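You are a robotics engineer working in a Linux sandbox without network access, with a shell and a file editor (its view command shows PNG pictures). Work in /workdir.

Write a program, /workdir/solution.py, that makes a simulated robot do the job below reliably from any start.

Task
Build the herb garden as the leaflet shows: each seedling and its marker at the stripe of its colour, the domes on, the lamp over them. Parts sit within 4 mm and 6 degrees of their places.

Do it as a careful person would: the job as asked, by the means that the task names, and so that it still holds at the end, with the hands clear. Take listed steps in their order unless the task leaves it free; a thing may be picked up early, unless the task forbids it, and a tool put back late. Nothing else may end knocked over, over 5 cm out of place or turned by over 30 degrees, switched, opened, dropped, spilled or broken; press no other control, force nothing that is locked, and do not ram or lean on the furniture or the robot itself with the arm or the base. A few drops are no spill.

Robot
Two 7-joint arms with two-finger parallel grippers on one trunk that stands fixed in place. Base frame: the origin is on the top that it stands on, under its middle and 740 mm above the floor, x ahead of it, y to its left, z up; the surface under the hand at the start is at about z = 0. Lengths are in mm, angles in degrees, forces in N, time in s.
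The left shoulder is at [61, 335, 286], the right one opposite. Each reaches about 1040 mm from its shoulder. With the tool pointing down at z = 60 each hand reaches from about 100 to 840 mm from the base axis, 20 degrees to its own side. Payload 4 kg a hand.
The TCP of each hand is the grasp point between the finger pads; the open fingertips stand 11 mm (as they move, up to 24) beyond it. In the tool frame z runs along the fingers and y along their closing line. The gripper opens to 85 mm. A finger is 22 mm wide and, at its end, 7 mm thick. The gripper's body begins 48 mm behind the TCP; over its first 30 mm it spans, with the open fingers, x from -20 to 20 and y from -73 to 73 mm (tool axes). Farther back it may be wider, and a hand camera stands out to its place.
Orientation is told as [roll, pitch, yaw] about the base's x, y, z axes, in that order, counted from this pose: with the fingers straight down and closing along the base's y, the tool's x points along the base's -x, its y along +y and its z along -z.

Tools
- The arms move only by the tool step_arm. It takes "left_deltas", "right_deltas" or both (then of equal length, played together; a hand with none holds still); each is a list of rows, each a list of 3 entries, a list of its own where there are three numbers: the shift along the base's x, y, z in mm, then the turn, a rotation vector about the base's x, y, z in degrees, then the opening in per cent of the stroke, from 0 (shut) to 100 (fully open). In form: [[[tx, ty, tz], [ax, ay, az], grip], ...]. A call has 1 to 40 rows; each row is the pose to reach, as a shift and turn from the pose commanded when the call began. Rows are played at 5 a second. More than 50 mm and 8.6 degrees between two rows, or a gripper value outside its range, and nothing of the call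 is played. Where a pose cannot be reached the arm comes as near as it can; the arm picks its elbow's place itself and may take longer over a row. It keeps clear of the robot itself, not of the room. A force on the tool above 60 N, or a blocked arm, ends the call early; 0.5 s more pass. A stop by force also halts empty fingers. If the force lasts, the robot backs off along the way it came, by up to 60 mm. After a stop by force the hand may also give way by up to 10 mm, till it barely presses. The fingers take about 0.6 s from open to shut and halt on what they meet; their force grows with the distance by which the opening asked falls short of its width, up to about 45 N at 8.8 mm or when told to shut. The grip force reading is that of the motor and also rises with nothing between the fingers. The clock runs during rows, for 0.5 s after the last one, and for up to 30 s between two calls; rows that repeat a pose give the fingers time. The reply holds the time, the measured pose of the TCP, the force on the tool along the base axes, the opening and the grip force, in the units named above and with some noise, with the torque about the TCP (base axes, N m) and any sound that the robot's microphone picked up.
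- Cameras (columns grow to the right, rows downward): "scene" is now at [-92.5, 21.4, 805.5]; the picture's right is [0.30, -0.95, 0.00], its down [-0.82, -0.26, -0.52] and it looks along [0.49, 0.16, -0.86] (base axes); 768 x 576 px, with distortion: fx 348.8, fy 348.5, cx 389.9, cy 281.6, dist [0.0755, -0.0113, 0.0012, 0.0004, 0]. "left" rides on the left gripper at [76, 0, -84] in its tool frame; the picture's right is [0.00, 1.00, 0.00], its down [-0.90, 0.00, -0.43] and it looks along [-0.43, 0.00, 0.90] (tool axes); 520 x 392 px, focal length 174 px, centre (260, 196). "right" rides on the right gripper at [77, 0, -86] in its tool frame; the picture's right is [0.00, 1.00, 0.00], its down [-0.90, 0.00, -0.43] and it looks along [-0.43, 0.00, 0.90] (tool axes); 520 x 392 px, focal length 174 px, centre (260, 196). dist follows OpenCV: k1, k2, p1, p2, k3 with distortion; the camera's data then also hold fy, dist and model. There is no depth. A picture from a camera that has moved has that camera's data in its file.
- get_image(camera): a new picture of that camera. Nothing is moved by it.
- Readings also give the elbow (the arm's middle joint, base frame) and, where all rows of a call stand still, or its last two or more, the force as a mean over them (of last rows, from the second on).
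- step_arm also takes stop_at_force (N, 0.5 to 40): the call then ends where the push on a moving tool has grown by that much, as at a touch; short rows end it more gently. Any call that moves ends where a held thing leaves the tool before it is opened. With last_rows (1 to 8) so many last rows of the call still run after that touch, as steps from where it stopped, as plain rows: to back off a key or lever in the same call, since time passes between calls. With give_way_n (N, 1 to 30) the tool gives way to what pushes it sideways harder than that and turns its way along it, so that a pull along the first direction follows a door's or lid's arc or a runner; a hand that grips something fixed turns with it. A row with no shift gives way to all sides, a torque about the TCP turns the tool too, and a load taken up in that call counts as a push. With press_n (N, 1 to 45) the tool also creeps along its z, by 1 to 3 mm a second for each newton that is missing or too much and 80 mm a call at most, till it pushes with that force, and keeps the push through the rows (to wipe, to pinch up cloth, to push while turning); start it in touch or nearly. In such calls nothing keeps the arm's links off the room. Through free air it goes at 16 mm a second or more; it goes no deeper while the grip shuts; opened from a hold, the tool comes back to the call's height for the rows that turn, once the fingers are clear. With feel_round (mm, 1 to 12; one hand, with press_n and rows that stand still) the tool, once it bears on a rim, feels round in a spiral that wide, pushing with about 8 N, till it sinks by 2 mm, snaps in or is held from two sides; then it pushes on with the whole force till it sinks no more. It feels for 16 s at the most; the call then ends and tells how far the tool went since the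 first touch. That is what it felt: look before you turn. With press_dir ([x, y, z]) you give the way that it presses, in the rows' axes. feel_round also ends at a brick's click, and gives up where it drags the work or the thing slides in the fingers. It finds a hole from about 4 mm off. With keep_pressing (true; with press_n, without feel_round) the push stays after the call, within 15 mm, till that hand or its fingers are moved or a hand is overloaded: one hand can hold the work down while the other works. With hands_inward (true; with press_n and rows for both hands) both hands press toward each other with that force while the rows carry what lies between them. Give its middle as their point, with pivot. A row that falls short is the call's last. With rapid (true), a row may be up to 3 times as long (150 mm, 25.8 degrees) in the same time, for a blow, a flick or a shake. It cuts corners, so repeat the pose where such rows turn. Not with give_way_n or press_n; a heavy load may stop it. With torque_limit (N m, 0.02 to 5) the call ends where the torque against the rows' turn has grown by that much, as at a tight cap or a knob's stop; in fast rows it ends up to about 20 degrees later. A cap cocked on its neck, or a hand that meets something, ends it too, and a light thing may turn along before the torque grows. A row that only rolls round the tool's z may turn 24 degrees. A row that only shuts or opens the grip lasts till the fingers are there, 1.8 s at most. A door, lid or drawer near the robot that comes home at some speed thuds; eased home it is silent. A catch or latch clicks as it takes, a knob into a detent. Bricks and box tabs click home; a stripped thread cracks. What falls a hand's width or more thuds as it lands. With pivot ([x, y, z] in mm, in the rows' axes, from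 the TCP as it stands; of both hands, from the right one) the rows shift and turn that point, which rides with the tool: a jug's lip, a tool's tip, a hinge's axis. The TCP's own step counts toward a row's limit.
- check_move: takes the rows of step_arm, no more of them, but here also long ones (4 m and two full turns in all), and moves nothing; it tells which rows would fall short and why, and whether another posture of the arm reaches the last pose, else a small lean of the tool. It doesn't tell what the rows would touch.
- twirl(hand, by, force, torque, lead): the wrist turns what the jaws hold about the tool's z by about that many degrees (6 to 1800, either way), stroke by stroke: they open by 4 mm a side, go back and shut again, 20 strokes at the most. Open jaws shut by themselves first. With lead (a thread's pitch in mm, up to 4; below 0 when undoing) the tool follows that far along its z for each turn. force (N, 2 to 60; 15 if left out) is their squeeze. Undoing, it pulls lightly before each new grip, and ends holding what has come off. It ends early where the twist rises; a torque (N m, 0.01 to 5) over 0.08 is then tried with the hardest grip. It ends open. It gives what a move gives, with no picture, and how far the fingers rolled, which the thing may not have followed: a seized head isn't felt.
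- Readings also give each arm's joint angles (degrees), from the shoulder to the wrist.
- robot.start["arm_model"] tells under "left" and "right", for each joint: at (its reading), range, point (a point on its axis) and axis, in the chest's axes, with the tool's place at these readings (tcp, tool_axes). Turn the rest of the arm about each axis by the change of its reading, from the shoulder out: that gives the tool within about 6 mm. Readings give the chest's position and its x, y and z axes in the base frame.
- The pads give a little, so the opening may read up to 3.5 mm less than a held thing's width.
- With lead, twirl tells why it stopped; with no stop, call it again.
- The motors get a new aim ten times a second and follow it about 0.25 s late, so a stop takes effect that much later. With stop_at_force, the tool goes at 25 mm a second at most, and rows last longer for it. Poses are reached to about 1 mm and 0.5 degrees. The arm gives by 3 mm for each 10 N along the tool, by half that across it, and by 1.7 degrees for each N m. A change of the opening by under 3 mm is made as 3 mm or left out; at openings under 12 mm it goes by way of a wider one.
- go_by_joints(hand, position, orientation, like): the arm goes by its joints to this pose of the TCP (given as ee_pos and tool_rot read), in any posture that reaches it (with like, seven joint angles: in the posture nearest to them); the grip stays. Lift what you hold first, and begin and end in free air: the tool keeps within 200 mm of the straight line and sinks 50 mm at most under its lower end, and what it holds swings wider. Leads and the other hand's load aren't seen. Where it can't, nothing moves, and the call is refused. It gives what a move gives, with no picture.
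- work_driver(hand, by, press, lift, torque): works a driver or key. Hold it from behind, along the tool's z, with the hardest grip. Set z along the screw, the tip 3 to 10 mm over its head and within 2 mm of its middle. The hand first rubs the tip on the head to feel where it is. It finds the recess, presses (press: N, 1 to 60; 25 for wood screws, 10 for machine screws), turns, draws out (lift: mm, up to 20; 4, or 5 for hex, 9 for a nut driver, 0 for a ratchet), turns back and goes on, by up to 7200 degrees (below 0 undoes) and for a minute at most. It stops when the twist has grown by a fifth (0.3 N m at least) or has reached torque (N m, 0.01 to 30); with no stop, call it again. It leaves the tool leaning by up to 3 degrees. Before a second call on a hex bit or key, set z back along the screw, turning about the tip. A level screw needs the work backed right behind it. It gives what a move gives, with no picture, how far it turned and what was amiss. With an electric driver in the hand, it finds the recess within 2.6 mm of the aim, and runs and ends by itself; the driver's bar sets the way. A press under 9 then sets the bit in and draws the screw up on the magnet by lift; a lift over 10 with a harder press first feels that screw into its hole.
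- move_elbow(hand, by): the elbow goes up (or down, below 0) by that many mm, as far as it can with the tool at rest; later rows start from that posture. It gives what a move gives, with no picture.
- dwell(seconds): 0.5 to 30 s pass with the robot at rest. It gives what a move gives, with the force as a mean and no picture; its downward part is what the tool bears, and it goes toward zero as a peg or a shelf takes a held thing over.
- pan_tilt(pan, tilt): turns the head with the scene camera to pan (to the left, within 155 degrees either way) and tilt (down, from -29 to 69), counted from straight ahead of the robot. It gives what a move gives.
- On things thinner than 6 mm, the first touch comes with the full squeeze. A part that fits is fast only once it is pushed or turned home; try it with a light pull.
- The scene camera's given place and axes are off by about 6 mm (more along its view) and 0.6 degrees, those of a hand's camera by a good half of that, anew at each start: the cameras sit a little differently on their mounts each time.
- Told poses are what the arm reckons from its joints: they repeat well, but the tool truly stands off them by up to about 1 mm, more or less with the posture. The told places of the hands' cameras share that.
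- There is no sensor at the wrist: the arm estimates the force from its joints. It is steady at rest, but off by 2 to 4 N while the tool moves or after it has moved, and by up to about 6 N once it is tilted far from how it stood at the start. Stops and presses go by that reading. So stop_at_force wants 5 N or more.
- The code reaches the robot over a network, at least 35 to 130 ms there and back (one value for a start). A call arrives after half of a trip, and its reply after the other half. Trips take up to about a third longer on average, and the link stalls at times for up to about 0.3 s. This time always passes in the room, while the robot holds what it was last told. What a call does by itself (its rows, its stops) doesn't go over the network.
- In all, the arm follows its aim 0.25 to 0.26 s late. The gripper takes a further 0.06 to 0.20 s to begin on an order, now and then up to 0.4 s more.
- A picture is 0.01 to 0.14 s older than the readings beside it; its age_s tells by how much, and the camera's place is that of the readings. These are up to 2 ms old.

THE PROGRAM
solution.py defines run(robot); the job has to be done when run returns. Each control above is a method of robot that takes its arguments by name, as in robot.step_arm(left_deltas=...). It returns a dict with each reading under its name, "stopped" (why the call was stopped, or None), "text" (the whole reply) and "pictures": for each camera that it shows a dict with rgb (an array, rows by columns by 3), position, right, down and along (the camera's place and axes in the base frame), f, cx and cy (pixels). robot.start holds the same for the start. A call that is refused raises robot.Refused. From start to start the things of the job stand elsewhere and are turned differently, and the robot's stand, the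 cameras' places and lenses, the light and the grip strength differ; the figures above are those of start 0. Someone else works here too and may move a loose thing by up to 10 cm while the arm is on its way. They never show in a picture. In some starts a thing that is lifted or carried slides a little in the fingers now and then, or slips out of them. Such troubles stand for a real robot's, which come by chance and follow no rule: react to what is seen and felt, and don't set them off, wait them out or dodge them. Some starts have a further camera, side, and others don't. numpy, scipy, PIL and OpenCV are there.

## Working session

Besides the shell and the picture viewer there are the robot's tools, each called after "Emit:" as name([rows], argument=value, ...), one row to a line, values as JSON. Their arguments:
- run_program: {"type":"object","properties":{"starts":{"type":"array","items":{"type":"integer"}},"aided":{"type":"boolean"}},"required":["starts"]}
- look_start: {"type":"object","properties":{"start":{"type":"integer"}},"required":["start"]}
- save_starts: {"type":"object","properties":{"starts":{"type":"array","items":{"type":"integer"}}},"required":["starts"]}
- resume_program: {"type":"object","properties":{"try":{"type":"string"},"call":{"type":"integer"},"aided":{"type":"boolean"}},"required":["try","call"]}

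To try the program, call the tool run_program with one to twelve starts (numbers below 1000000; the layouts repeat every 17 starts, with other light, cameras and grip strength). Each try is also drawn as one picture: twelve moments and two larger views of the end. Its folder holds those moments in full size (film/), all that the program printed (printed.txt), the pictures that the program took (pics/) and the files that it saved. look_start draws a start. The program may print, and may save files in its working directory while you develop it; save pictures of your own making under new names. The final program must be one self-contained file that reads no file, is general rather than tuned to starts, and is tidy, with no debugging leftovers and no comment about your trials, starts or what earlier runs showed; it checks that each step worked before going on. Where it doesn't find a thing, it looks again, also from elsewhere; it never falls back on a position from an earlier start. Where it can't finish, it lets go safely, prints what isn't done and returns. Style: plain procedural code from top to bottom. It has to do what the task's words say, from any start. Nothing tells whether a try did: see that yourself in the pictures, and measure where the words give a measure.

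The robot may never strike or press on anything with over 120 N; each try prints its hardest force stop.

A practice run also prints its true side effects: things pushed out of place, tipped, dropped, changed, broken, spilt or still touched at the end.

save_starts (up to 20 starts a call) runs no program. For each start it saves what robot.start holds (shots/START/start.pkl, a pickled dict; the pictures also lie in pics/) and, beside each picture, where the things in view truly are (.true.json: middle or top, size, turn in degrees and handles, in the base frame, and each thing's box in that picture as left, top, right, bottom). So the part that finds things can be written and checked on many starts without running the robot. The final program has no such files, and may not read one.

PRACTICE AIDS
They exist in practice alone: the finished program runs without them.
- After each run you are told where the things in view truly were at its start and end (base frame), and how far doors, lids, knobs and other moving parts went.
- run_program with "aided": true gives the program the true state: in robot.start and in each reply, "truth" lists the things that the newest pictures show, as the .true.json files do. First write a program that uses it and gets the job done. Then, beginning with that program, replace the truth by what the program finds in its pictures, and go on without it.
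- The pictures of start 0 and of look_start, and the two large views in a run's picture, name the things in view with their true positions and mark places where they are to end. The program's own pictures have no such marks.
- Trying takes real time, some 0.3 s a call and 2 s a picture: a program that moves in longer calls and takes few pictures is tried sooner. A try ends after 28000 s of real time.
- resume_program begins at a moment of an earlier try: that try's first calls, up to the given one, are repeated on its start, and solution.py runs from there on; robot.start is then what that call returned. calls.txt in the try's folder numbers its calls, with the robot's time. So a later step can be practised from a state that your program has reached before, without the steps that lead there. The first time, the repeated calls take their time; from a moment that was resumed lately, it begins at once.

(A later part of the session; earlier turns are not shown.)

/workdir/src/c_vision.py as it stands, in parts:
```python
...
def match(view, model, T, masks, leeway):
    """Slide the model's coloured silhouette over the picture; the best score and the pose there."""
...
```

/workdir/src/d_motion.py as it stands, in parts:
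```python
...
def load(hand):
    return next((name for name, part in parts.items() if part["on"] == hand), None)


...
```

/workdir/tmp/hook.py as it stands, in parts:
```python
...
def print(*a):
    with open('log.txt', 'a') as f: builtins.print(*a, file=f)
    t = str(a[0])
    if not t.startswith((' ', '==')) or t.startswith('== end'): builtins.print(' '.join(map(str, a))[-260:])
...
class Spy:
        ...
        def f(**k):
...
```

```bash
cd /workdir && cat > tmp/tr.py <<'EOF'
import sys,re
run,name=sys.argv[1],sys.argv[2]; verbose=len(sys.argv)>3
L=open(f'runs/{run}/log.txt').read().split('\n')
i=[k for k,l in enumerate(L) if l.startswith(f'== {name} call')][0]
j=[k for k,l in enumerate(L) if k>i and (l.startswith(('== ok','== FAILED','== end')))][0]
on=False; prevw=None; out=[]
for l in L[i:j+1]:
    if l.startswith(name+':'): on=True
    m=re.match(r'  #(\d+) (\w+) (\w) t\S+ n(\d+) (\[.*?\]) (\[.*?\]) F(\[.*?\]) w(\S+) f(\S+) q\[.*?\] ?(.*)',l)
    if m:
        w=float(m[8]); F=eval(m[7]); big=max(map(abs,F))>8
        if on and (m[10] or big or (float(m[9])>1.3)!=prevw or verbose): out.append(f"#{m[1]} {m[3]} {[round(x) for x in eval(m[5])]} F{[round(x) for x in F]} w{w} f{m[9]} {m[10][:50]}")
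        prevw=float(m[9])>1.3; continue
    if not on: continue
    m=re.match(r'  #(\d+) picture',l)
    if m: out.append(f'#{m[1]} pic'); continue
    m=re.match(r'    rec (.*) sp(\S+) m(\S+) s(\S+) n(\d+)',l)
    if m:
        if m[1]==name: out[-1]+=f' {m[3][1:]}/{m[5]}'
        continue
    out.append(l.strip()[:130])
print(' | '.join(out).replace('| grasp','\n grasp').replace('| ==','\n=='))
EOF
python3 tmp/tr.py 024_start119 "basil marker"; echo; python3 tmp/tr.py 024_start119 "chives marker"; echo; python3 tmp/tr.py 024_start120 "basil marker"; echo;  python3 tmp/tr.py 024_start120 "thyme marker"; echo; python3 tmp/tr.py 024_start120 "chives marker"; sed -n '/#99 pic/,/slipped/p' runs/024_start121/log.txt | cut -c1-200
```

```text
basil marker: it has slipped out of the fingers | #261 l [317, 433, 227] F[0, -1, 1] w84.8 f0.2  | #262 pic .40/47 .00/0 .00/0 .57/31 | #267 pic | pin basil marker m0.81 [329.0, 472.0, 8.0] tilt 96 flat 
== found basil marker #267 lost False on None at [304.0, 473.0, 5.0] tilt 96 true [([304.0, 473.0, 5.0], 97, -92.0)] 
 grasp basil marker c8 left [24, 344, 26, -27, 15, 0] at [0, 22, 33] w32+16 8.9s VIA robot [410.0, 510.0, 8.0] -135 tilt 96 | #271 pic .88/77 .87/77 .86/77 .87/77 | #274 pic .66/78 .68/78 | #276 l [294, 474, 27] F[0, -1, 0] w34.0 f34.8  | #277 l [294, 474, 87] F[-2, 0, 1] w64.0 f0.0  | basil marker: it has slipped out of the fingers | #278 l [294, 474, 147] F[0, -1, 2] w0.0 f28.0  | #279 l [355, 472, 228] F[-1, -1, 1] w85.2 f0.1  | #280 pic .40/35 .40/53 .40/34 .40/37 | #283 pic | pin basil marker m0.78 [351.0, 453.0, 8.0] tilt 97 flat 
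== found basil marker #283 lost False on None at [329.0, 465.0, 5.0] tilt 97 true [([328.0, 465.0, 5.0], 97, -119.0)] 
 grasp basil marker c69 left [66, 311, 26, 62, 37, -3] at [-2, 23, 42] w41+16 9.3s VIA tank [0.0, 74.0, 34.0] 90 tilt 0 | #288 pic .82/74 .77/74 .79/74 .75/74 | #291 pic .76/68 .76/68 | #293 l [313, 476, 27] F[-3, -2, 2] w35.2 f34.6  | #294 l [313, 475, 34] F[-2, -1, -2] w0.0 f25.3 stopped in row 3 (left hand): the held thing left  | basil marker: it has slipped out of the fingers | #296 l [312, 475, 280] F[-2, -2, -1] w85.2 f0.1  | #299 pic .40/41 .40/21 .40/16 .00/0 | #302 pic | pin basil marker m0.81 [352.0, 436.0, 8.0] tilt 97 flat 
== found basil marker #302 lost False on None at [341.0, 459.0, 5.0] tilt 97 true [([341.0, 459.0, 5.0], 97, -154.0)] 
 grasp basil marker c60 left [63, 311, 26, 76, 37, 3] at [2, 23, 42] w41+16 7.0s VIA tank [0.0, 74.0, 34.0] 90 tilt 0 | #308 pic .92/74 .93/74 | #311 pic .71/68 .73/68 | #313 l [333, 475, 26] F[-4, -2, -2] w35.2 f34.6  | basil marker: its place cannot be reached with this hold | #318 pic | held basil marker [0.35, 0.43, 0.66] d[0.7, -0.6, 10.0, 0.2, 9.1, -0.1] SLID | basil marker: its place cannot be reached with this hold | #320 l [350, 542, 28] F[-2, -1, 0] w45.6 f0.0  
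== FAILED basil marker

chives marker: it has slipped out of the fingers | #368 l [480, 406, 238] F[-1, -2, 0] w0.0 f28.2  | #369 l [476, 384, 228] F[0, -2, 1] w85.2 f0.0  | #370 pic .40/46 .40/50 .40/17 .00/0 .00/0 | #375 pic | pin chives marker m0.58 [504.0, 533.0, 0.0] tilt 0 flat 
== found chives marker #375 lost False on None at [504.0, 533.0, 25.0] tilt 0 true [([499.0, 522.0, 47.0], 90, 169.0)] | chives marker: no hand can take it to its place | #380 pic .40/30 .40/38 .00/0 .00/0 .00/0 | #385 pic | pin chives marker m0.53 [505.0, 517.0, 13.0] tilt 20 free 
== found chives marker #385 lost False on None at [504.0, 525.0, 37.0] tilt 20 true [([499.0, 522.0, 47.0], 90, 169.0)] 
 grasp chives marker c5 left [21, 423, 67, -121, 11, 7] at [-7, 0, 55] w4+16 0.1s | #390 pic .52/60 .58/60 .57/56 .62/56 .56/43 .56/44 .29/52 .37/52 .64/56 .61/56 | #393 pic .42/57 .49/59 .45/53 .39/53 .53/43 .53/44 .40/36 .57/30 | chives marker: it is not between the fingers | chives marker: no hand can take it to its place 
== FAILED chives marker

basil marker: it has slipped out of the fingers | #238 l [230, 33, 238] F[-2, -1, -2] w0.0 f28.6  | #239 l [226, 11, 227] F[1, 4, 0] w85.1 f0.0  | #240 pic .40/44 .40/40 .40/50 .58/50 | #243 pic | pin basil marker m0.68 [235.0, 64.0, 67.0] tilt 94 free 
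== found basil marker #243 lost False on None at [220.0, 44.0, 65.0] tilt 94 true [([220.0, 45.0, 66.0], 92, -36.0)] 
 grasp basil marker c15 right [55, 370, 85, -92, 15, 5] at [-3, 20, 25] w51+16 9.8s VIA robot [230.0, 150.0, 8.0] 90 tilt 96 | #251 pic .81/86 .87/84 .88/84 .76/85 | #254 pic .82/90 .81/90 | #256 r [217, 41, 89] F[-4, -6, 10] w28.4 f32.9  | #257 r [217, 41, 90] F[1, -2, -2] w67.1 f0.0  | basil marker: the fingers did not get hold of it 
 grasp basil marker c15 right [56, 369, 85, -93, 15, 5] at [-3, 20, 25] w51+16 10.3s VIA robot [230.0, 150.0, 8.0] 90 tilt 96 | #260 pic .51/86 .84/82 .83/83 .77/81 | #263 pic .68/88 .72/83 | #265 r [223, 48, 94] F[-2, -8, 17] w25.9 f35.2  | #266 r [224, 48, 100] F[-1, -1, -2] w67.1 f0.0  | basil marker: the fingers did not get hold of it 
 grasp basil marker c18 right [56, 372, 85, -94, 15, 5] at [-3, 20, 25] w51+16 12.4s VIA robot [230.0, 150.0, 8.0] 90 tilt 96 | #269 pic .30/85 .28/77 .70/67 .68/66 .56/73 .50/69 .44/74 .44/74 .67/69 .67/66 | basil marker: it, or something beside it, is not where it was first seen 
== FAILED basil marker

thyme marker: it has slipped out of the fingers | #284 l [373, 150, 239] F[-1, 1, -3] w0.0 f29.0  | #285 l [362, 134, 227] F[0, 0, 0] w85.1 f0.0  | #286 pic .38/44 .23/45 .00/0 .00/0 .00/0 | #289 pic | pin thyme marker m0.51 [388.0, 187.0, 22.0] tilt 57 free | #291 pic .33/49 .40/45 .40/52 .40/38 .40/39 | #294 pic | pin thyme marker m0.44 [384.0, 189.0, 15.0] tilt 81 free | #296 pic .35/44 .38/45 .00/0 .00/0 .00/0 | #299 pic | pin thyme marker m0.48 [384.0, 185.0, 13.0] tilt 90 free | #301 pic .40/46 .40/47 .40/53 .40/52 .00/0 | #304 pic | pin thyme marker m0.55 [397.0, 209.0, 1.0] tilt 0 flat 
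== found thyme marker #304 lost False on None at [397.0, 209.0, 26.0] tilt 0 true [([396.0, 208.0, 17.0], 90, -112.0)] 
 grasp thyme marker c4 left [-33, 364, 56, -79, 15, 0] at [3, 0, 55] w4+16 0.0s | #306 pic .66/57 .68/57 .65/57 .67/56 | #309 pic .43/67 .42/67 .51/64 .40/63 .51/64 .40/63 | thyme marker: it is no longer where it was | #312 pic .40/48 .28/43 .00/0 .00/0 .00/0 | #315 pic | pin thyme marker m0.44 [384.0, 188.0, 10.0] tilt 82 free | #317 pic .39/46 .40/46 .40/53 .33/39 .40/24 | #320 pic | pin thyme marker m0.47 [402.0, 235.0, 21.0] tilt 107 free | #322 pic .38/43 .40/45 .00/0 .00/0 .00/0 | #325 pic | pin thyme marker m0.49 [385.0, 186.0, 12.0] tilt 90 free | #327 pic .40/46 .40/47 .40/51 .40/49 .00/0 | #330 pic | pin thyme marker m0.67 [406.0, 233.0, 30.0] tilt 119 free 
== found thyme marker #330 lost False on None at [398.0, 212.0, 18.0] tilt 119 true [([396.0, 208.0, 17.0], 90, -112.0)] | thyme marker: no hand can take it to its place | #333 pic .40/50 .25/41 .00/0 .00/0 .00/0 | #336 pic | pin thyme marker m0.50 [386.0, 185.0, 18.0] tilt 91 free | #338 pic .28/46 .28/45 .40/53 .37/50 .40/24 | #341 pic | pin thyme marker m0.45 [389.0, 187.0, 26.0] tilt 78 free | #343 pic .34/44 .40/45 .00/0 .00/0 .00/0 | #346 pic | pin thyme marker m0.55 [385.0, 186.0, 12.0] tilt 88 free 
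== found thyme marker #346 lost False on None at [393.0, 210.0, 14.0] tilt 88 true [([396.0, 208.0, 17.0], 90, -112.0)] | thyme marker: no hand can take it to its place 
== FAILED thyme marker

chives marker: it has slipped out of the fingers | #358 l [376, 256, 238] F[1, 0, -2] w0.0 f29.1  | #359 l [364, 236, 228] F[1, 2, 3] w85.1 f0.1  | #360 pic .40/51 .33/47 .00/0 .00/0 .00/0 | #365 pic | pin chives marker m0.76 [378.0, 259.0, 0.0] tilt 0 flat 
== found chives marker #365 lost False on None at [378.0, 259.0, 25.0] tilt 0 true [([377.0, 258.0, 33.0], 0, -118.0)] | chives marker: no hand can take it to its place | #368 pic .29/40 .30/44 .00/0 .00/0 .00/0 | #372 pic | pin chives marker m0.68 [376.0, 260.0, 0.0] tilt 0 flat 
== found chives marker #372 lost False on None at [376.0, 260.0, 25.0] tilt 0 true [([377.0, 258.0, 33.0], 0, -118.0)] | chives marker: no hand can take it to its place | #375 pic .36/43 .36/41 .40/24 .20/16 .00/0 | #378 pic | pin chives marker m0.80 [378.0, 258.0, -0.0] tilt 0 flat 
== found chives marker #378 lost False on None at [378.0, 258.0, 25.0] tilt 0 true [([377.0, 258.0, 33.0], 0, -118.0)] | chives marker: no hand can take it to its place 
== FAILED chives marker
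  #99 picture right
    rec float sp0.8 m0.80 s0.80 n87 d[0.3, -0.0, -0.3, 0.0, 0.0, -0.0]
    rec float sp3.0 m0.82 s0.86 n87 d[0.0, 0.3, -0.9, 0.0, 0.0, -0.1]
  #100 step r t225 n2 [368.1, 281.9, 28.2] [-0.1, 52.4, -46.5] F[-0.2, 1.2, 0.4] w23.1 f0.0 q[40, 72, -5, 57, -54, 66, 122] 
  #101 step r t227 n2 [368.1, 281.8, 28.1] [-0.1, 52.4, -46.5] F[-0.2, 1.2, 0.4] w6.7 f35.0 q[40, 72, -5, 57, -54, 66, 122] 
  #102 step r t229 n6 [368.1, 281.7, 87.9] [-0.1, 52.4, -46.5] F[0.0, 0.3, -2.0] w0.0 f28.2 q[40, 67, -4, 58, -53, 69, 118] stopped in row 6 (right hand): the held thing left the tool; the commanded p
float: it has slipped out of the fingers
```

```bash
cd /workdir && python3 tmp/tr.py 024_start122 "thyme marker"; echo; python3 tmp/tr.py 024_start124 "chives marker" | cut -c1-700; echo; python3 tmp/tr.py 024_start128 "thyme marker"; echo;  python3 tmp/tr.py 024_start130 "basil marker" | cut -c1-400; echo; python3 tmp/tr.py 024_start130 "chives marker"; echo; python3 tmp/tr.py 024_start133 "chives marker" | cut -c1-600; python3 - <<'EOF'
import pickle
d=pickle.load(open('/workdir/runs/024_start119/v_0267.pkl','rb'))
print([t for t in d['truth'] if 'basil marker' in t['name']])
EOF
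```

```text
thyme marker: it has slipped out of the fingers | #287 r [305, 50, 238] F[0, 1, -2] w0.0 f19.3  | #288 r [318, 37, 227] F[-1, -1, 0] w85.1 f0.0  | #289 pic .31/53 .15/44 .30/53 .40/50 .00/0 | #292 pic | pin thyme marker m0.87 [306.0, 66.0, 11.0] tilt 101 free 
== found thyme marker #292 lost False on None at [283.0, 55.0, 6.0] tilt 101 true [([283.0, 54.0, 5.0], 97, -64.0)] 
 grasp thyme marker c5 right [61, 438, 24, -36, 0, -1] at [0, 20, 34] w32+16 30.3s VIA robot [320.0, 60.0, 8.0] 45 tilt 96 | #294 pic .94/75 .94/75 | #297 pic .78/80 .86/80 | #299 r [273, 50, 26] F[0, -1, 0] w33.9 f22.5  | #303 pic | held thyme marker [0.89, 0.91, 0.77] d[1.2, 0.1, -0.5, 0.0, -0.3, 0.0] | #306 pic | held thyme marker [0.92, 0.85, 0.9] d[0.4, -0.1, 0.5, -0.0, -0.4, 0.0] | #308 r [346, 35, 26] F[0, 0, 0] w33.9 f22.6 stopped in row 4 (right hand): the force on the to | depth 0 [-0.   0.4  1.9  0.  -0.3  0.1] True | #309 r [346, 35, 26] F[0, 0, 0] w43.2 f0.1  
 grasp thyme marker c49 right [28, 481, 26, -73, 37, 0] at [0, 24, 45] w32+16 4.9s VIA rack [-52.0, 0.0, 8.0] 0 tilt 0 | #314 pic .80/73 .80/73 .80/73 .82/73 | #317 pic .76/66 .81/66 | #319 r [354, 26, 26] F[-1, 0, 0] w33.9 f22.6  | #325 pic | held thyme marker [0.48, 0.48, 0.76] d[0.4, 0.0, -0.9, 0.0, 9.8, -0.0] SLID | aside from [450. 151. 146.] | #327 pic | held thyme marker [0.42, 0.66, 0.66] d[6.8, -0.1, 5.5, -0.0, 1.6, 0.0] SLID | aside seen True | #331 pic | held thyme marker [0.66, 0.61, 0.83] d[3.9, 0.1, 9.5, -0.0, 13.4, -0.0] SLID | #333 r [453, 151, 80] F[-1, -1, 1] w33.9 f23.4 stopped in row 6 (right hand): the force on the to | depth 0 [ 0.9 -0.3 17.6 -0.1 -0.   0. ] True | #335 pic | held thyme marker [0.86, 0.77, 0.84] d[-0.2, 0.3, 0.1, 0.0, -0.4, -0.1] | #337 r [453, 152, 79] F[-1, -1, 0] w33.9 f22.8 stopped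 in row 8 (right hand): the force on the to | depth 0 [ 0.8 -0.1 15.9 -0.  -0.1 -0.2] True | #339 pic | held thyme marker [0.91, 0.89, 0.89] d[-1.1, 0.1, -0.2, -0.0, -2.0, -0.0] | #341 r [453, 152, 77] F[-1, 0, 0] w33.9 f23.1 stopped in row 8 (right hand): the force on the to | depth 0 [ 0.9 -0.3 14.5 -0.2 -0.2 -0. ] True | #343 pic | held thyme marker [0.8, 0.98, 0.85] d[-1.1, 0.1, -0.3, -0.0, -2.3, -0.0] | #345 r [450, 153, 77] F[-1, 0, 1] w33.9 f22.8 stopped in row 8 (right hand): the force on the to | depth 0 [-1.   0.2 14.3 -0.1  0.2  0. ] True | thyme marker: its place cannot be reached with this hold | #349 pic | held thyme marker [0.74, 0.67, 0.66] d[-0.7, 0.2, -0.3, -0.0, -2.3, 0.0] | #352 pic | held thyme marker [0.74, 0.81, 0.81] d[-0.8, 0.1, -0.3, -0.0, -2.3, 0.0] | #354 r [425, 52, 76] F[-1, 0, 1] w33.9 f22.6 stopped in row 8 (right hand): the force on the to | depth 0 [-0.3  0.8 13.2  0.2  0.1  0.1] True | #356 pic | held thyme marker [0.74, 0.79, 0.91] d[2.9, 0.1, -6.8, 0.0, -3.1, -0.1] SLID | #358 r [425, 51, 76] F[0, -1, 2] w33.9 f22.4 stopped in row 5 (right hand): the force on the to | depth 0 [ 0.  -0.3 20.8 -0.1 -0.1 -0.3] True | #360 pic | held thyme marker [0.85, 0.96, 0.84] d[0.2, 0.1, -0.0, -0.1, 0.1, 0.1] | #362 r [426, 52, 76] F[0, -2, 2] w33.9 f22.5 stopped in row 5 (right hand): the force on the to | depth 0 [ 0.4  0.6 21.   0.  -0.3  0.1] True | #364 pic | held thyme marker [0.82, 0.97, 0.87] d[0.3, 0.1, -0.0, -0.1, 0.1, 0.1] | #366 r [425, 51, 76] F[-1, -1, 0] w33.9 f22.8 stopped in row 5 (right hand): the force on the to | depth 0 [-0.3 -0.6 20.7  0.2  0.1  0.2] True | #369 pic | held thyme marker [0.79, 0.93, 0.75] d[0.4, 0.1, 0.1, -0.0, 0.1, -0.0] | #372 pic | held thyme marker [0.79, 0.93, 0.87] d[0.4, 0.1, 0.1, -0.0, 0.2, 0.0] | #374 r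 [426, 50, 75] F[-2, -1, 2] w33.9 f23.1 stopped in row 5 (right hand): the force on the to | depth 0 [ 0.   0.4 20.6  0.1  0.3 -0.1] True | #376 pic | held thyme marker [0.72, 0.96, 0.87] d[3.4, -0.0, -5.0, 0.1, 0.1, -0.1] SLID | #378 r [426, 52, 75] F[-2, -1, 2] w33.9 f22.7 stopped in row 3 (right hand): the force on the to | depth 0 [-0.4 -0.1 26.2 -0.2 -0.   0. ] True | #380 pic | held thyme marker [0.93, 0.93, 0.87] d[0.1, -0.0, -0.2, 0.1, 0.0, -0.1] | #382 r [424, 51, 75] F[-1, 0, 1] w33.9 f22.6 stopped in row 3 (right hand): the force on the to | depth 0 [-0.1 -0.2 26.1 -0.2 -0.1 -0.3] True | #384 pic | held thyme marker [0.9, 0.9, 0.87] d[0.1, -0.0, -0.2, 0.1, 0.0, -0.1] | #386 r [427, 50, 75] F[-1, -1, 1] w33.9 f22.6 stopped in row 3 (right hand): the force on the to | depth 0 [-0.6 -0.2 26.4  0.1 -0.1  0.2] True | thyme marker: its place cannot be reached with this hold | #388 r [428, 50, 75] F[0, -1, 0] w33.9 f23.0 stopped in row 3 (right hand): the force on the to | #389 r [428, 50, 75] F[0, -1, 0] w44.0 f0.0  | #392 pic .30/42 .56/25 .34/43 .40/52 .38/36 | #395 pic | pin thyme marker m0.87 [418.0, 53.0, 40.0] tilt 99 free 
== found thyme marker #395 lost False on None at [442.0, 46.0, 36.0] tilt 99 true [([442.0, 45.0, 35.0], 97, 76.0)] 
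 grasp thyme marker c11 left [-26, 502, 56, -76, -15, -10] at [0, 21, 25] w51+16 40.7s VIA robot [320.0, -30.0, 8.0] 90 tilt 96 | #403 pic .76/86 .74/85 .76/85 .74/85 | #406 pic .77/90 .82/91 | #408 l [447, 47, 58] F[0, -1, 4] w28.8 f22.6  | #409 l [447, 47, 58] F[-1, 0, 1] w66.9 f0.0  | thyme marker: the fingers did not get hold of it 
 grasp thyme marker c13 left [-26, 501, 56, -76, -15, -10] at [0, 21, 25] w51+16 32.2s VIA robot [320.0, -30.0, 8.0] 90 tilt 96 | #412 pic .37/85 .79/84 .79/84 .79/84 | #415 pic .74/90 .80/90 | #417 l [437, 47, 59] F[-1, -1, 1] w28.8 f22.6 stopped in row 2 (left hand): the held thing left  | #419 l [438, 47, 59] F[-1, 0, -1] w66.4 f0.1  | thyme marker: the fingers did not get hold of it 
== FAILED thyme marker

chives marker: it has slipped out of the fingers | #420 l [316, 283, 183] F[1, 0, 0] w0.0 f30.9  | #421 l [313, 266, 227] F[-1, -1, 0] w85.0 f0.0  | #422 pic .40/51 .40/48 .00/0 .00/0 .00/0 | #425 pic | pin chives marker m0.75 [316.0, 290.0, 1.0] tilt 0 flat 
== found chives marker #425 lost False on None at [316.0, 290.0, 27.0] tilt 0 true [([316.0, 291.0, 33.0], 0, -94.0)] 
 grasp chives marker c13 left [-40, 314, 57, -55, 30, 0] at [7, 0, 55] w4+16 0.0s | #428 pic .89/30 | #431 pic .80/30 | #433 l [316, 283, 57] F[-1, -2, 5] w10.1 f38.8  | #434 l [316, 282, 56] F[-1, -2, 5] w19.9 f0.7  | chives marker: the fingers did not get hold of it | chives marker: no hand can take it to its place | #438 pic .40/51 .32/47 .00/0 .00/0 .00/0 | #441 pic | pin chives marker m0.69 [311.0, 292.0, -1.0] tilt 0 flat 
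== found chives marker #441 lost False on None at [311.0, 292.0, 25.0] tilt 0 true [([314.0, 291.0, 33.0], 0, -94.0)] | chives marker: no hand can take it to its place 
== FAILED chives marker

thyme marker: it has slipped out of the fingers | #319 r [206, 1, 239] F[2, -1, -1] w0.0 f32.4  | #320 r [225, 1, 228] F[0, 0, 0] w84.8 f0.0  | #321 pic .00/0 .00/0 .34/43 .17/34 .43/47 | #324 pic | pin thyme marker m0.83 [224.0, 3.0, 12.0] tilt 102 free 
== found thyme marker #324 lost False on None at [220.0, -22.0, 7.0] tilt 102 true [([220.0, -22.0, 5.0], 97, -9.0)] 
 grasp thyme marker c17 right [66, 442, 34, 15, 15, 1] at [0, 23, 2] w13+16 8.6s VIA robot [230.0, 60.0, 8.0] 90 tilt 96 | #326 pic .93/80 .93/80 | #329 pic .74/49 .73/49 | #331 r [224, -3, 34] F[0, -1, 0] w0.0 f29.5  | #333 r [224, -3, 34] F[0, -1, 0] w28.8 f0.1  | thyme marker: the fingers did not get hold of it | #336 pic .23/52 .33/51 .00/0 .00/0 .35/46 | #339 pic | pin thyme marker m0.84 [226.0, -6.0, 10.0] tilt 102 free 
== found thyme marker #339 lost False on None at [219.0, -30.0, 5.0] tilt 102 true [([218.0, -30.0, 5.0], 97, -20.0)] 
 grasp thyme marker c65 right [69, 548, 29, -4, 37, -9] at [0, 18, -4] w13+16 105.9s VIA robot [320.0, 60.0, 8.0] -135 tilt 96 | #342 pic .72/80 .68/80 .69/80 .68/80 | #345 pic .69/44 .69/44 | #347 r [224, -6, 29] F[0, -1, 0] w14.4 f40.9  | #351 pic | held thyme marker [0.76, 0.67, 0.58] d[0.0, 0.1, -0.0, 0.0, -0.0, -0.0] | #354 pic | held thyme marker [0.64, 0.66, 0.54] d[0.2, 0.1, 0.1, 0.0, 0.3, -0.0] | #356 r [322, 59, 26] F[0, 0, 2] w14.0 f41.0 stopped in row 5 (right hand): the force on the to | depth 0 [ 0.2  0.  -1.4  0.1  0.1  0.2] True | #357 r [321, 59, 25] F[0, 1, 0] w22.8 f0.1  
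 grasp thyme marker c60 right [83, 507, 26, 75, 37, 3] at [2, 23, 42] w41+16 9.8s VIA tank [0.0, 74.0, 34.0] 90 tilt 0 | #362 pic .83/74 .83/74 .87/74 .82/74 | #365 pic .70/68 .75/68 | #367 r [286, 90, 26] F[1, -1, 2] w34.4 f39.8  | #368 r [286, 90, 25] F[-1, -1, 0] w56.8 f0.0  | thyme marker: the fingers did not get hold of it 
 grasp thyme marker c62 right [83, 508, 25, 75, 37, 3] at [2, 23, 42] w41+16 6.5s VIA tank [0.0, 74.0, 34.0] 90 tilt 0 | #371 pic .33/74 .36/74 .81/75 .82/75 .35/92 .36/92 .39/78 .43/78 .82/75 .81/75 | thyme marker: it, or something beside it, is not where it was first seen 
== FAILED thyme marker

basil marker: it has slipped out of the fingers | #306 pic .33/46 .00/0 .00/0 .37/31 | #309 pic | pin basil marker m0.00 | #312 pic .31/44 .00/0 .00/0 .00/0 | #315 pic .40/47 .00/0 .00/0 .26/58 | #319 pic | pin basil marker m0.00 | #322 pic .26/52 .00/0 .00/0 .39/48 | #325 pic .31/47 .00/0 .00/0 .28/44 | #332 pic .21/51 .00/0 .00/0 .00/0 | #339 pic | pin basil marker m0.62 [652.0, 400.0, 8.0] tilt
== found basil marker #339 lost False on None at [677.0, 403.0, 5.0] tilt 96 true [([677.0, 404.0, 5.0], 97, 97.0)] | basil marker: no hand can take it to its place | #344 pic .00/0 .00/0 .00/0 .00/0 | #346 pic .00/0 .00/0 .00/0 .00/0 | #349 pic .40/41 .00/0 .00/0 .00/0 | #354 pic .00/0 .34/52 .38/29 .00/0 | #356 pic | pin basil marker m0.57 [656.0, 400.0, 8.0] tilt 96 flat 
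== found basil marker #356 lost False on None at [681.0, 403.0, 5.0] tilt 96 true [([677.0, 404.0, 5.0], 97, 97.0)] | basil marker: no hand can take it to its place | #359 pic .00/0 .00/0 .00/0 .00/0 | #361 pic .00/0 .00/0 .00/0 .00/0 | #364 pic .40/42 .00/0 .00/0 .00/0 | #367 pic .00/0 .36/52 .40/29 .00/0 | #369 pic | pin basil marker m0.52 [656.0, 401.0, 8.0] tilt 97 flat 
== found basil marker #369 lost False on None at [681.0, 404.0, 5.0] tilt 97 true [([677.0, 404.0, 5.0], 97, 97.0)] | basil marker: no hand can take it to its place 
== FAILED basil marker

chives marker: it has slipped out of the fingers | #459 l [326, 257, 239] F[0, 1, -3] w0.0 f20.7  | #460 l [322, 238, 227] F[0, 2, 0] w84.9 f0.1  | #461 pic .00/0 .37/34 .40/41 .40/29 .39/52 | #464 pic | pin chives marker m0.74 [364.0, 292.0, 8.0] tilt 97 flat 
== found chives marker #464 lost False on None at [339.0, 292.0, 6.0] tilt 97 true [([338.0, 293.0, 5.0], 97, -89.0)] 
 grasp chives marker c7 left [-6, 351, 27, 6, 15, 0] at [0, 22, 33] w32+16 6.8s VIA robot [320.0, 60.0, 8.0] 135 tilt 96 | #466 pic .71/77 .70/77 .70/77 .70/77 | #469 pic .64/78 .72/78 | #471 l [328, 292, 28] F[0, 2, 0] w33.9 f24.9  | #476 pic | held chives marker [0.69, 0.8, 0.7] d[-1.0, 0.7, -1.4, 0.0, 1.9, 0.3] | #479 pic | held chives marker [0.74, 0.7, 0.79] d[-0.9, 0.4, -1.3, -0.0, 1.5, 0.1] | #481 l [344, 84, 28] F[1, 1, 1] w33.9 f25.4 stopped in row 3 (left hand): the force on the too | depth 0 [-0.4 -0.2  1.9  0.  -0.3 -0. ] True | #482 l [345, 84, 28] F[1, 1, 0] w42.9 f0.0  
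 grasp chives marker c58 left [-10, 457, 25, -125, -45, 0] at [0, 23, 48] w32+16 2.4s | #487 pic .66/77 .68/77 .67/77 .68/77 | #490 pic .70/65 .70/65 | #492 l [357, 96, 25] F[0, 0, -1] w33.9 f25.0  | chives marker: its place cannot be reached with this hold | #497 pic | held chives marker [0.59, 0.65, 0.81] d[0.3, 0.1, 0.4, -0.1, 7.1, 0.1] SLID | #500 pic | held chives marker [0.81, 0.79, 0.78] d[0.3, 0.0, -0.6, -0.1, -0.0, 0.1] | #502 l [354, 94, 26] F[-1, 1, 0] w33.9 f24.7 stopped in row 5 (left hand): the force on the too | depth 0 [ 0.8  0.6 -4.8 -0.1  0.1  0. ] True | #503 l [353, 94, 26] F[-1, 1, 0] w42.9 f0.0  
 grasp chives marker c60 left [-10, 457, 25, -125, -45, 0] at [0, 23, 48] w32+16 2.8s | #506 pic .70/77 .66/77 .67/77 .70/77 | #509 pic .77/65 .82/65 | #511 l [356, 96, 25] F[0, -1, -2] w33.9 f24.4  | chives marker: its place cannot be reached with this hold | #515 pic | held chives marker [0.62, 0.64, 0.76] d[1.1, -0.3, 0.1, 0.1, 0.6, -0.1] | #518 pic | held chives marker [0.61, 0.75, 0.75] d[0.4, 0.2, 1.0, -0.1, -0.1, 0.1] | #520 l [356, 96, 24] F[-1, -1, -2] w33.9 f25.0 stopped in row 5 (left hand): the force on the too | depth 0 [ 0.3  0.3 -0.9  0.   0.1 -0.4] True | #521 l [356, 96, 24] F[-1, 0, -2] w42.9 f0.0  
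 grasp chives marker c63 left [-10, 457, 25, -125, -45, 0] at [0, 23, 48] w32+16 3.5s | #526 pic .89/77 .90/77 .91/77 | #529 pic .79/66 .79/66 | #531 l [356, 95, 26] F[0, 1, -1] w33.9 f24.9  | chives marker: its place cannot be reached with this hold | #535 pic | held chives marker [0.62, 0.65, 0.8] d[2.6, -0.1, -2.8, 0.0, 7.4, -0.1] SLID | #538 pic | held chives marker [0.73, 0.74, 0.72] d[0.0, 0.1, 0.0, 0.0, 0.0, -0.0] | #540 l [355, 94, 25] F[0, 0, 0] w33.9 f24.5 stopped in row 5 (left hand): the force on the too | depth 0 [ 0.8  0.3 -2.6 -0.2 -0.1  0.1] True | #541 l [354, 94, 25] F[0, 1, -1] w42.9 f0.1  
== FAILED chives marker

chives marker: it has slipped out of the fingers | #359 l [405, 43, 239] F[1, 0, -2] w0.0 f26.4  | #360 l [401, 20, 227] F[0, 2, 1] w85.2 f0.1  | #361 pic .40/41 .40/45 .40/39 .40/39 .00/0 | #364 pic | pin chives marker m0.70 [408.0, 65.0, 18.0] tilt 90 free 
== found chives marker #364 lost False on None at [407.0, 90.0, 18.0] tilt 90 true [([406.0, 90.0, 17.0], 90, -88.0)] 
 grasp chives marker c73 left [-11, 342, 42, 102, 30, -1] at [24, 0, 45] w4+16 21.5s VIA rack [-52.0, 0.0, 8.0] 0 tilt 0 | #367 pic .90/70 .93/70 | #370 pic .74/51 .74/51 | #372 l [406, 110, 42] F[-2, 2, -1] w9.9 f32.6  | #373 l [406, 110, 42] F[-2, 2, -2] w20.5 f0.1  | chives marker: the fingers did not get hold of it 
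 grasp chives marker c83 left [-11, 341, 42, 102, 30, -1] at [24, 0, 45] w4+16 24.9s VIA rack [-52.0, 0.0, 8.0] 0 tilt 0 | #378 pic .89/70 .92/70 .88/70 .93/70 | #381 pic .76/52 .76/52 | #383 l [406, 110, 42] F[0, 1, -2] w9.9 f33.1  | #384 l [406, 110, 42] F[0, 1, -2] w20.1 f0.1  | chives marker: the fingers did not get hold of it | chives marker: no hand can take it to its place 
== FAILED chives marker
[{'name': 'basil marker', 'centre': [304.0, 473.0, 5.0], 'size': [34.0, 10.0, 50.0], 'yaw': -92.0, 'tilt': 97, 'foot_top_z': [-3.0, 13.0]}]
```

```bash
cd /workdir && python3 tmp/tr.py 024_start133 "lamp" | cut -c1-900; echo; grep -B8 -A1 "dome 2: the fingers" runs/024_start133/log.txt | cut -c1-150; grep "grasp dome 2" runs/024_start133/log.txt; echo; sed -n '/== pot 2 call/,/== ok pot 2/p' runs/024_start130/log.txt | grep -E "grasp|pot 2|picture" | cut -c1-120 | head -24; grep -oE "(left|right) \[-?[0-9]+" tmp/dry_all.txt | sort | uniq | awk -F'[' '{a=$2<0?-$2:$2; if(a>80) print $0}' | tr '\n' ' '; grep -h "== ok" runs/024_*/log.txt | grep -v "tries 1" | cut -d' ' -f3- | tr '\n' ';'
```

```text
lamp: it has slipped out of the fingers | #513 pic .39/25 | #516 pic | pin lamp m0.65 [92.0, -100.0, 25.0] tilt 180 flat 
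== found lamp #516 lost False on None at [64.0, -91.0, 12.0] tilt 180 true [] | lamp: no hand can take it to its place | #519 pic .00/0 | #521 pic | pin lamp m0.66 [92.0, -100.0, 25.0] tilt 180 flat 
== found lamp #521 lost False on None at [64.0, -91.0, 12.0] tilt 180 true [] | lamp: no hand can take it to its place | #524 pic .00/0 | #527 pic | pin lamp m0.59 [89.0, -98.0, -9.0] tilt 8 free 
== found lamp #527 lost False on None at [63.0, -90.0, 7.0] tilt 8 true [] 
 grasp lamp c44 left [-72, 505, 28, 54, 38, 2] at [0, 55, 30] w25+8 4.0s | #534 pic .55/64 .57/64 .56/64 .57/64 | #537 pic .40/47 .62/57 | #539 l [34, -81, 29] F[0, 0, 0] w25.1 f32.7  | #544 pic | held lamp [0.7, 0.84, 0.81] d[-1.8, -0.1, -2.7, 0.0, 2.0, -0.0] | aside from [ 346. -133.  265.] | #546 pic | held lamp [0.77, 0.75, 0.58] d[-2.1, 0.1, -2.3, -0.1, 1.8, 0.1] | aside seen True | #550 pic | held lamp [0.75, 0.76, 0.44] d[-1.7, -0.3, -3.1, 0.3, 2.0, -0.2] | #552 l [346, -133, 240] F[0, 1, -4] w24.8 f32.9 stopped in row 4 (left hand): the force on the too | depth 0 [-0.4 -1.2 21.3 -0.5 -0.1  0.2] True | #554 pic | held lamp [0.82, 0.71, 0.48] d[-1.7, -0.3, -3.1, 0.2, 2.1, -0.2] | #556 l [348, -132, 240] F[-2, 1, -4] w24.8 f33.4 stopped in row 5 (left hand): the force on the too | depth 0 [ 1.   0.3 21.1 -0.3 -0.2 -0.2] True | #558 pic | held lamp [0.86, 0.71, 0.66] d[-1.6, -0.3, -3
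== FAILED lamp

    rec dome 2 sp3.0 m0.80 s0.79 n57 d[-0.1, -0.3, -0.8, -0.0, 0.0, -0.0]
  #415 step r t762 n1 [423.8, -274.8, 160.1] [-0.1, -0.1, -115.9] F[0.3, 2.1, 0.2] w72.5 f0.0 q[16, 19, 9, 114, -4, 47, 60] 
  #416 step r t767 n23 [424.7, -274.2, 44.4] [0.3, 0.0, -115.5] F[-0.3, 2.2, 0.4] w72.5 f0.0 q[14, 33, 7, 121, -8, 26, 64] 
  #417 picture right
    rec dome 2 sp0.8 m0.97 s0.97 n77 d[-0.5, -0.1, -0.4, -0.0, -0.0, 0.0]
  #418 step r t768 n2 [423.7, -274.1, 40.4] [0.3, 0.0, -115.5] F[-0.6, 1.9, 1.2] w72.5 f0.1 q[13, 34, 6, 121, -8, 25, 64] 
  #419 step r t770 n2 [423.9, -274.1, 41.3] [0.2, 0.0, -115.5] F[-0.6, 2.0, 1.8] w51.5 f23.8 q[13, 34, 6, 121, -8, 25, 64] 
  #420 step r t771 n2 [423.9, -274.1, 41.2] [0.2, 0.0, -115.5] F[-0.5, 1.9, 1.3] w72.8 f0.0 q[13, 34, 6, 121, -8, 25, 64] 
dome 2: the fingers did not get hold of it
  #421 step r t773 n6 [423.3, -274.0, 100.8] [0.3, 0.0, -115.5] F[-0.8, 2.4, 0.6] w72.8 f0.1 q[15, 26, 8, 119, -6, 36, 62] 
    grasp dome 2 c0 right [9, 369, 41, 56, 0, 0] at [0, 0, 42] w57+16 0.2s
    grasp dome 2 c1 right [9, 368, 41, -4, 0, 0] at [0, 0, 42] w57+16 0.2s

== pot 2 call 175 t 349 wall 599
    grasp pot 2 c9 right [84, 337, 64, -87, 0, 0] at [0, 0, 64] w47+16 0.3s
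  #180 picture right
    rec pot 2 sp0.8 m0.14 s0.14 n163 d[1.0, -0.2, -0.1, 0.0, 0.0, -0.0]
    rec pot 2 sp3.0 m0.18 s0.18 n164 d[2.2, 7.7, -0.0, -0.0, 0.0, -0.0]
    rec pot 2 sp6.0 m0.91 s0.91 n164 d[-0.4, 1.0, 0.1, -0.0, -0.0, -0.0]
    rec pot 2 sp3.0 m0.91 s0.91 n164 d[0.0, -0.0, 0.0, -0.0, -0.0, -0.0]
    rec pot 2 sp0.8 m0.91 s0.91 n164 d[-0.1, -0.0, 0.0, -0.0, -0.0, -0.0]
pot 2: it, or something beside it, is not where it was first seen
    grasp pot 2 c8 right [69, 320, 66, -73, 15, 0] at [2, -1, 66] w47+16 0.3s
  #183 picture right
    rec pot 2 sp0.8 m0.18 s0.19 n173 d[0.2, -0.5, -0.0, 0.0, 0.0, -0.0]
    rec pot 2 sp3.0 m0.20 s0.20 n171 d[1.9, -4.2, -0.0, 0.0, 0.0, 0.0]
    rec pot 2 sp6.0 m0.91 s0.91 n177 d[1.1, -0.3, 0.5, -0.0, -0.0, 0.0]
    rec pot 2 sp3.0 m0.91 s0.91 n177 d[0.1, 0.0, 0.2, -0.0, -0.0, 0.0]
    rec pot 2 sp0.8 m0.91 s0.91 n177 d[-0.2, -0.1, 0.3, -0.0, -0.0, 0.0]
pot 2: it, or something beside it, is not where it was first seen
    grasp pot 2 c11 right [58, 341, 67, -47, 30, 0] at [6, 0, 67] w47+16 0.2s
  #186 picture right
    rec pot 2 sp0.8 m0.88 s0.88 n178 d[0.2, -0.1, 0.3, 0.0, -0.0, 0.0]
    rec pot 2 sp3.0 m0.89 s0.89 n178 d[0.4, -0.1, 0.5, 0.0, -0.1, 0.0]
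    rec pot 2 sp0.8 m0.89 s0.89 n178 d[0.0, -0.0, 0.4, 0.0, -0.0, 0.0]
    rec pot 2 sp3.0 m0.89 s0.89 n178 d[0.2, 0.0, 0.5, 0.0, -0.1, 0.0]
  #189 picture right
left [-81 right [83 deck tries 2;thyme marker tries 2;dome 1 tries 2;lamp tries 2;pot 2 tries 2;deck tries 2;basil marker tries 2;dome 3 tries 2;pot 2 tries 2;pot 3 tries 2;basil marker tries 2;thyme marker tries 3;dome 3 tries 2;float tries 2;basil marker tries 2;pot 1 tries 2;pot 2 tries 3;thyme marker tries 2;basil marker tries 2;thyme marker tries 2;dome 2 tries 2;post tries 2;
```

```bash
cd /workdir && python3 - <<'EOF'
import glob,re,collections,numpy as np
W=collections.defaultdict(list)
for f in sorted(glob.glob('runs/02[1-4]_*/log.txt')):
    cur=None;prev=False
    for l in open(f):
        m=re.match(r'    grasp (.*?) c\d',l)
        if m: cur=m[1].rstrip(' 123').split()[-1]; continue
        m=re.match(r'  #\d+ step .* w(\S+) f(\S+)',l)
        if m and cur and float(m[2])>1.3 and float(m[1])>2: W[cur].append((float(m[1]),float(m[2]))); cur=None
for k,v in W.items():
    v=np.array(v); print(k,len(v),np.percentile(v[:,0],[0,2,10,50,90,98,100]).round(1),np.percentile(v[:,1],[0,10,50,100]).round(0))
print(sorted(W['dome'])[:6]); print(sorted(W['pot'])[:6])
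EOF
grep -B6 -A3 "dome 1: it has slipped" runs/022_start51/log.txt | cut -c1-170
```

```text
float 46 [ 6.6  6.7  6.7  6.8  6.9  8.7 24.4] [20. 22. 30. 42.]
deck 49 [5.9 5.9 5.9 6.  6.1 6.1 6.1] [20. 22. 27. 42.]
pot 123 [43.5 43.6 43.9 44.7 45.2 52.4 52.5] [ 9. 11. 15. 21.]
seedling 111 [36.3 36.3 36.4 37.2 37.7 37.7 37.8] [20. 23. 32. 43.]
marker 125 [ 3.8  3.8  3.9  4.  33.9 34.4 35.2] [ 2. 19. 28. 41.]
dome 92 [51.5 53.4 54.1 54.9 55.3 55.7 55.8] [ 2.  3.  5. 24.]
post 27 [13.9 13.9 13.9 14.  14.1 14.1 14.1] [21. 23. 32. 43.]
lamp 29 [24.8 24.8 25.  32.  32.  32.  32.1] [21. 24. 32. 43.]
[(51.5, 23.8), (51.6, 19.3), (53.8, 2.5), (54.0, 2.3), (54.0, 2.5), (54.0, 3.2)]
[(43.5, 13.7), (43.5, 17.5), (43.6, 13.9), (43.6, 14.8), (43.6, 17.2), (43.7, 13.4)]
  #280 picture left
    rec dome 1 sp0.8 m0.95 s0.95 n77 d[0.2, 0.2, -0.7, -0.0, 0.0, -0.0]
  #281 step l t552 n2 [464.9, -122.9, 40.0] [-0.1, 0.0, 93.3] F[1.6, 0.1, 1.1] w72.9 f0.0 q[44, 56, -9, 68, 9, 56, 33] 
  #282 step l t553 n2 [464.8, -123.3, 40.6] [-0.2, 0.0, 93.3] F[1.9, 0.0, 1.7] w55.2 f3.9 q[44, 56, -9, 68, 9, 56, 33] 
  #283 step l t555 n6 [464.7, -123.0, 100.8] [-0.2, 0.1, 93.3] F[1.1, 0.7, -0.1] w55.2 f4.4 q[44, 51, -8, 66, 8, 63, 34] 
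  #284 step l t557 n18 [462.0, 22.3, 171.2] [-0.2, 0.5, 102.5] F[0.3, 0.0, 1.4] w52.9 f0.1 q[32, 34, -8, 86, 5, 60, 36] stopped in row 8 (left hand): the held thing left 
dome 1: it has slipped out of the fingers
  #285 step l t559 n6 [461.8, 23.0, 231.5] [-0.2, 0.5, 102.5] F[1.9, -1.1, 0.6] w52.9 f0.1 q[32, 30, -9, 81, 5, 69, 36] 
  #286 step l t560 n3 [466.0, -2.4, 221.9] [0.0, -0.2, 100.0] F[2.0, -0.9, 2.2] w84.9 f0.2 q[34, 34, -10, 76, 6, 70, 36] 
  #287 picture left
```

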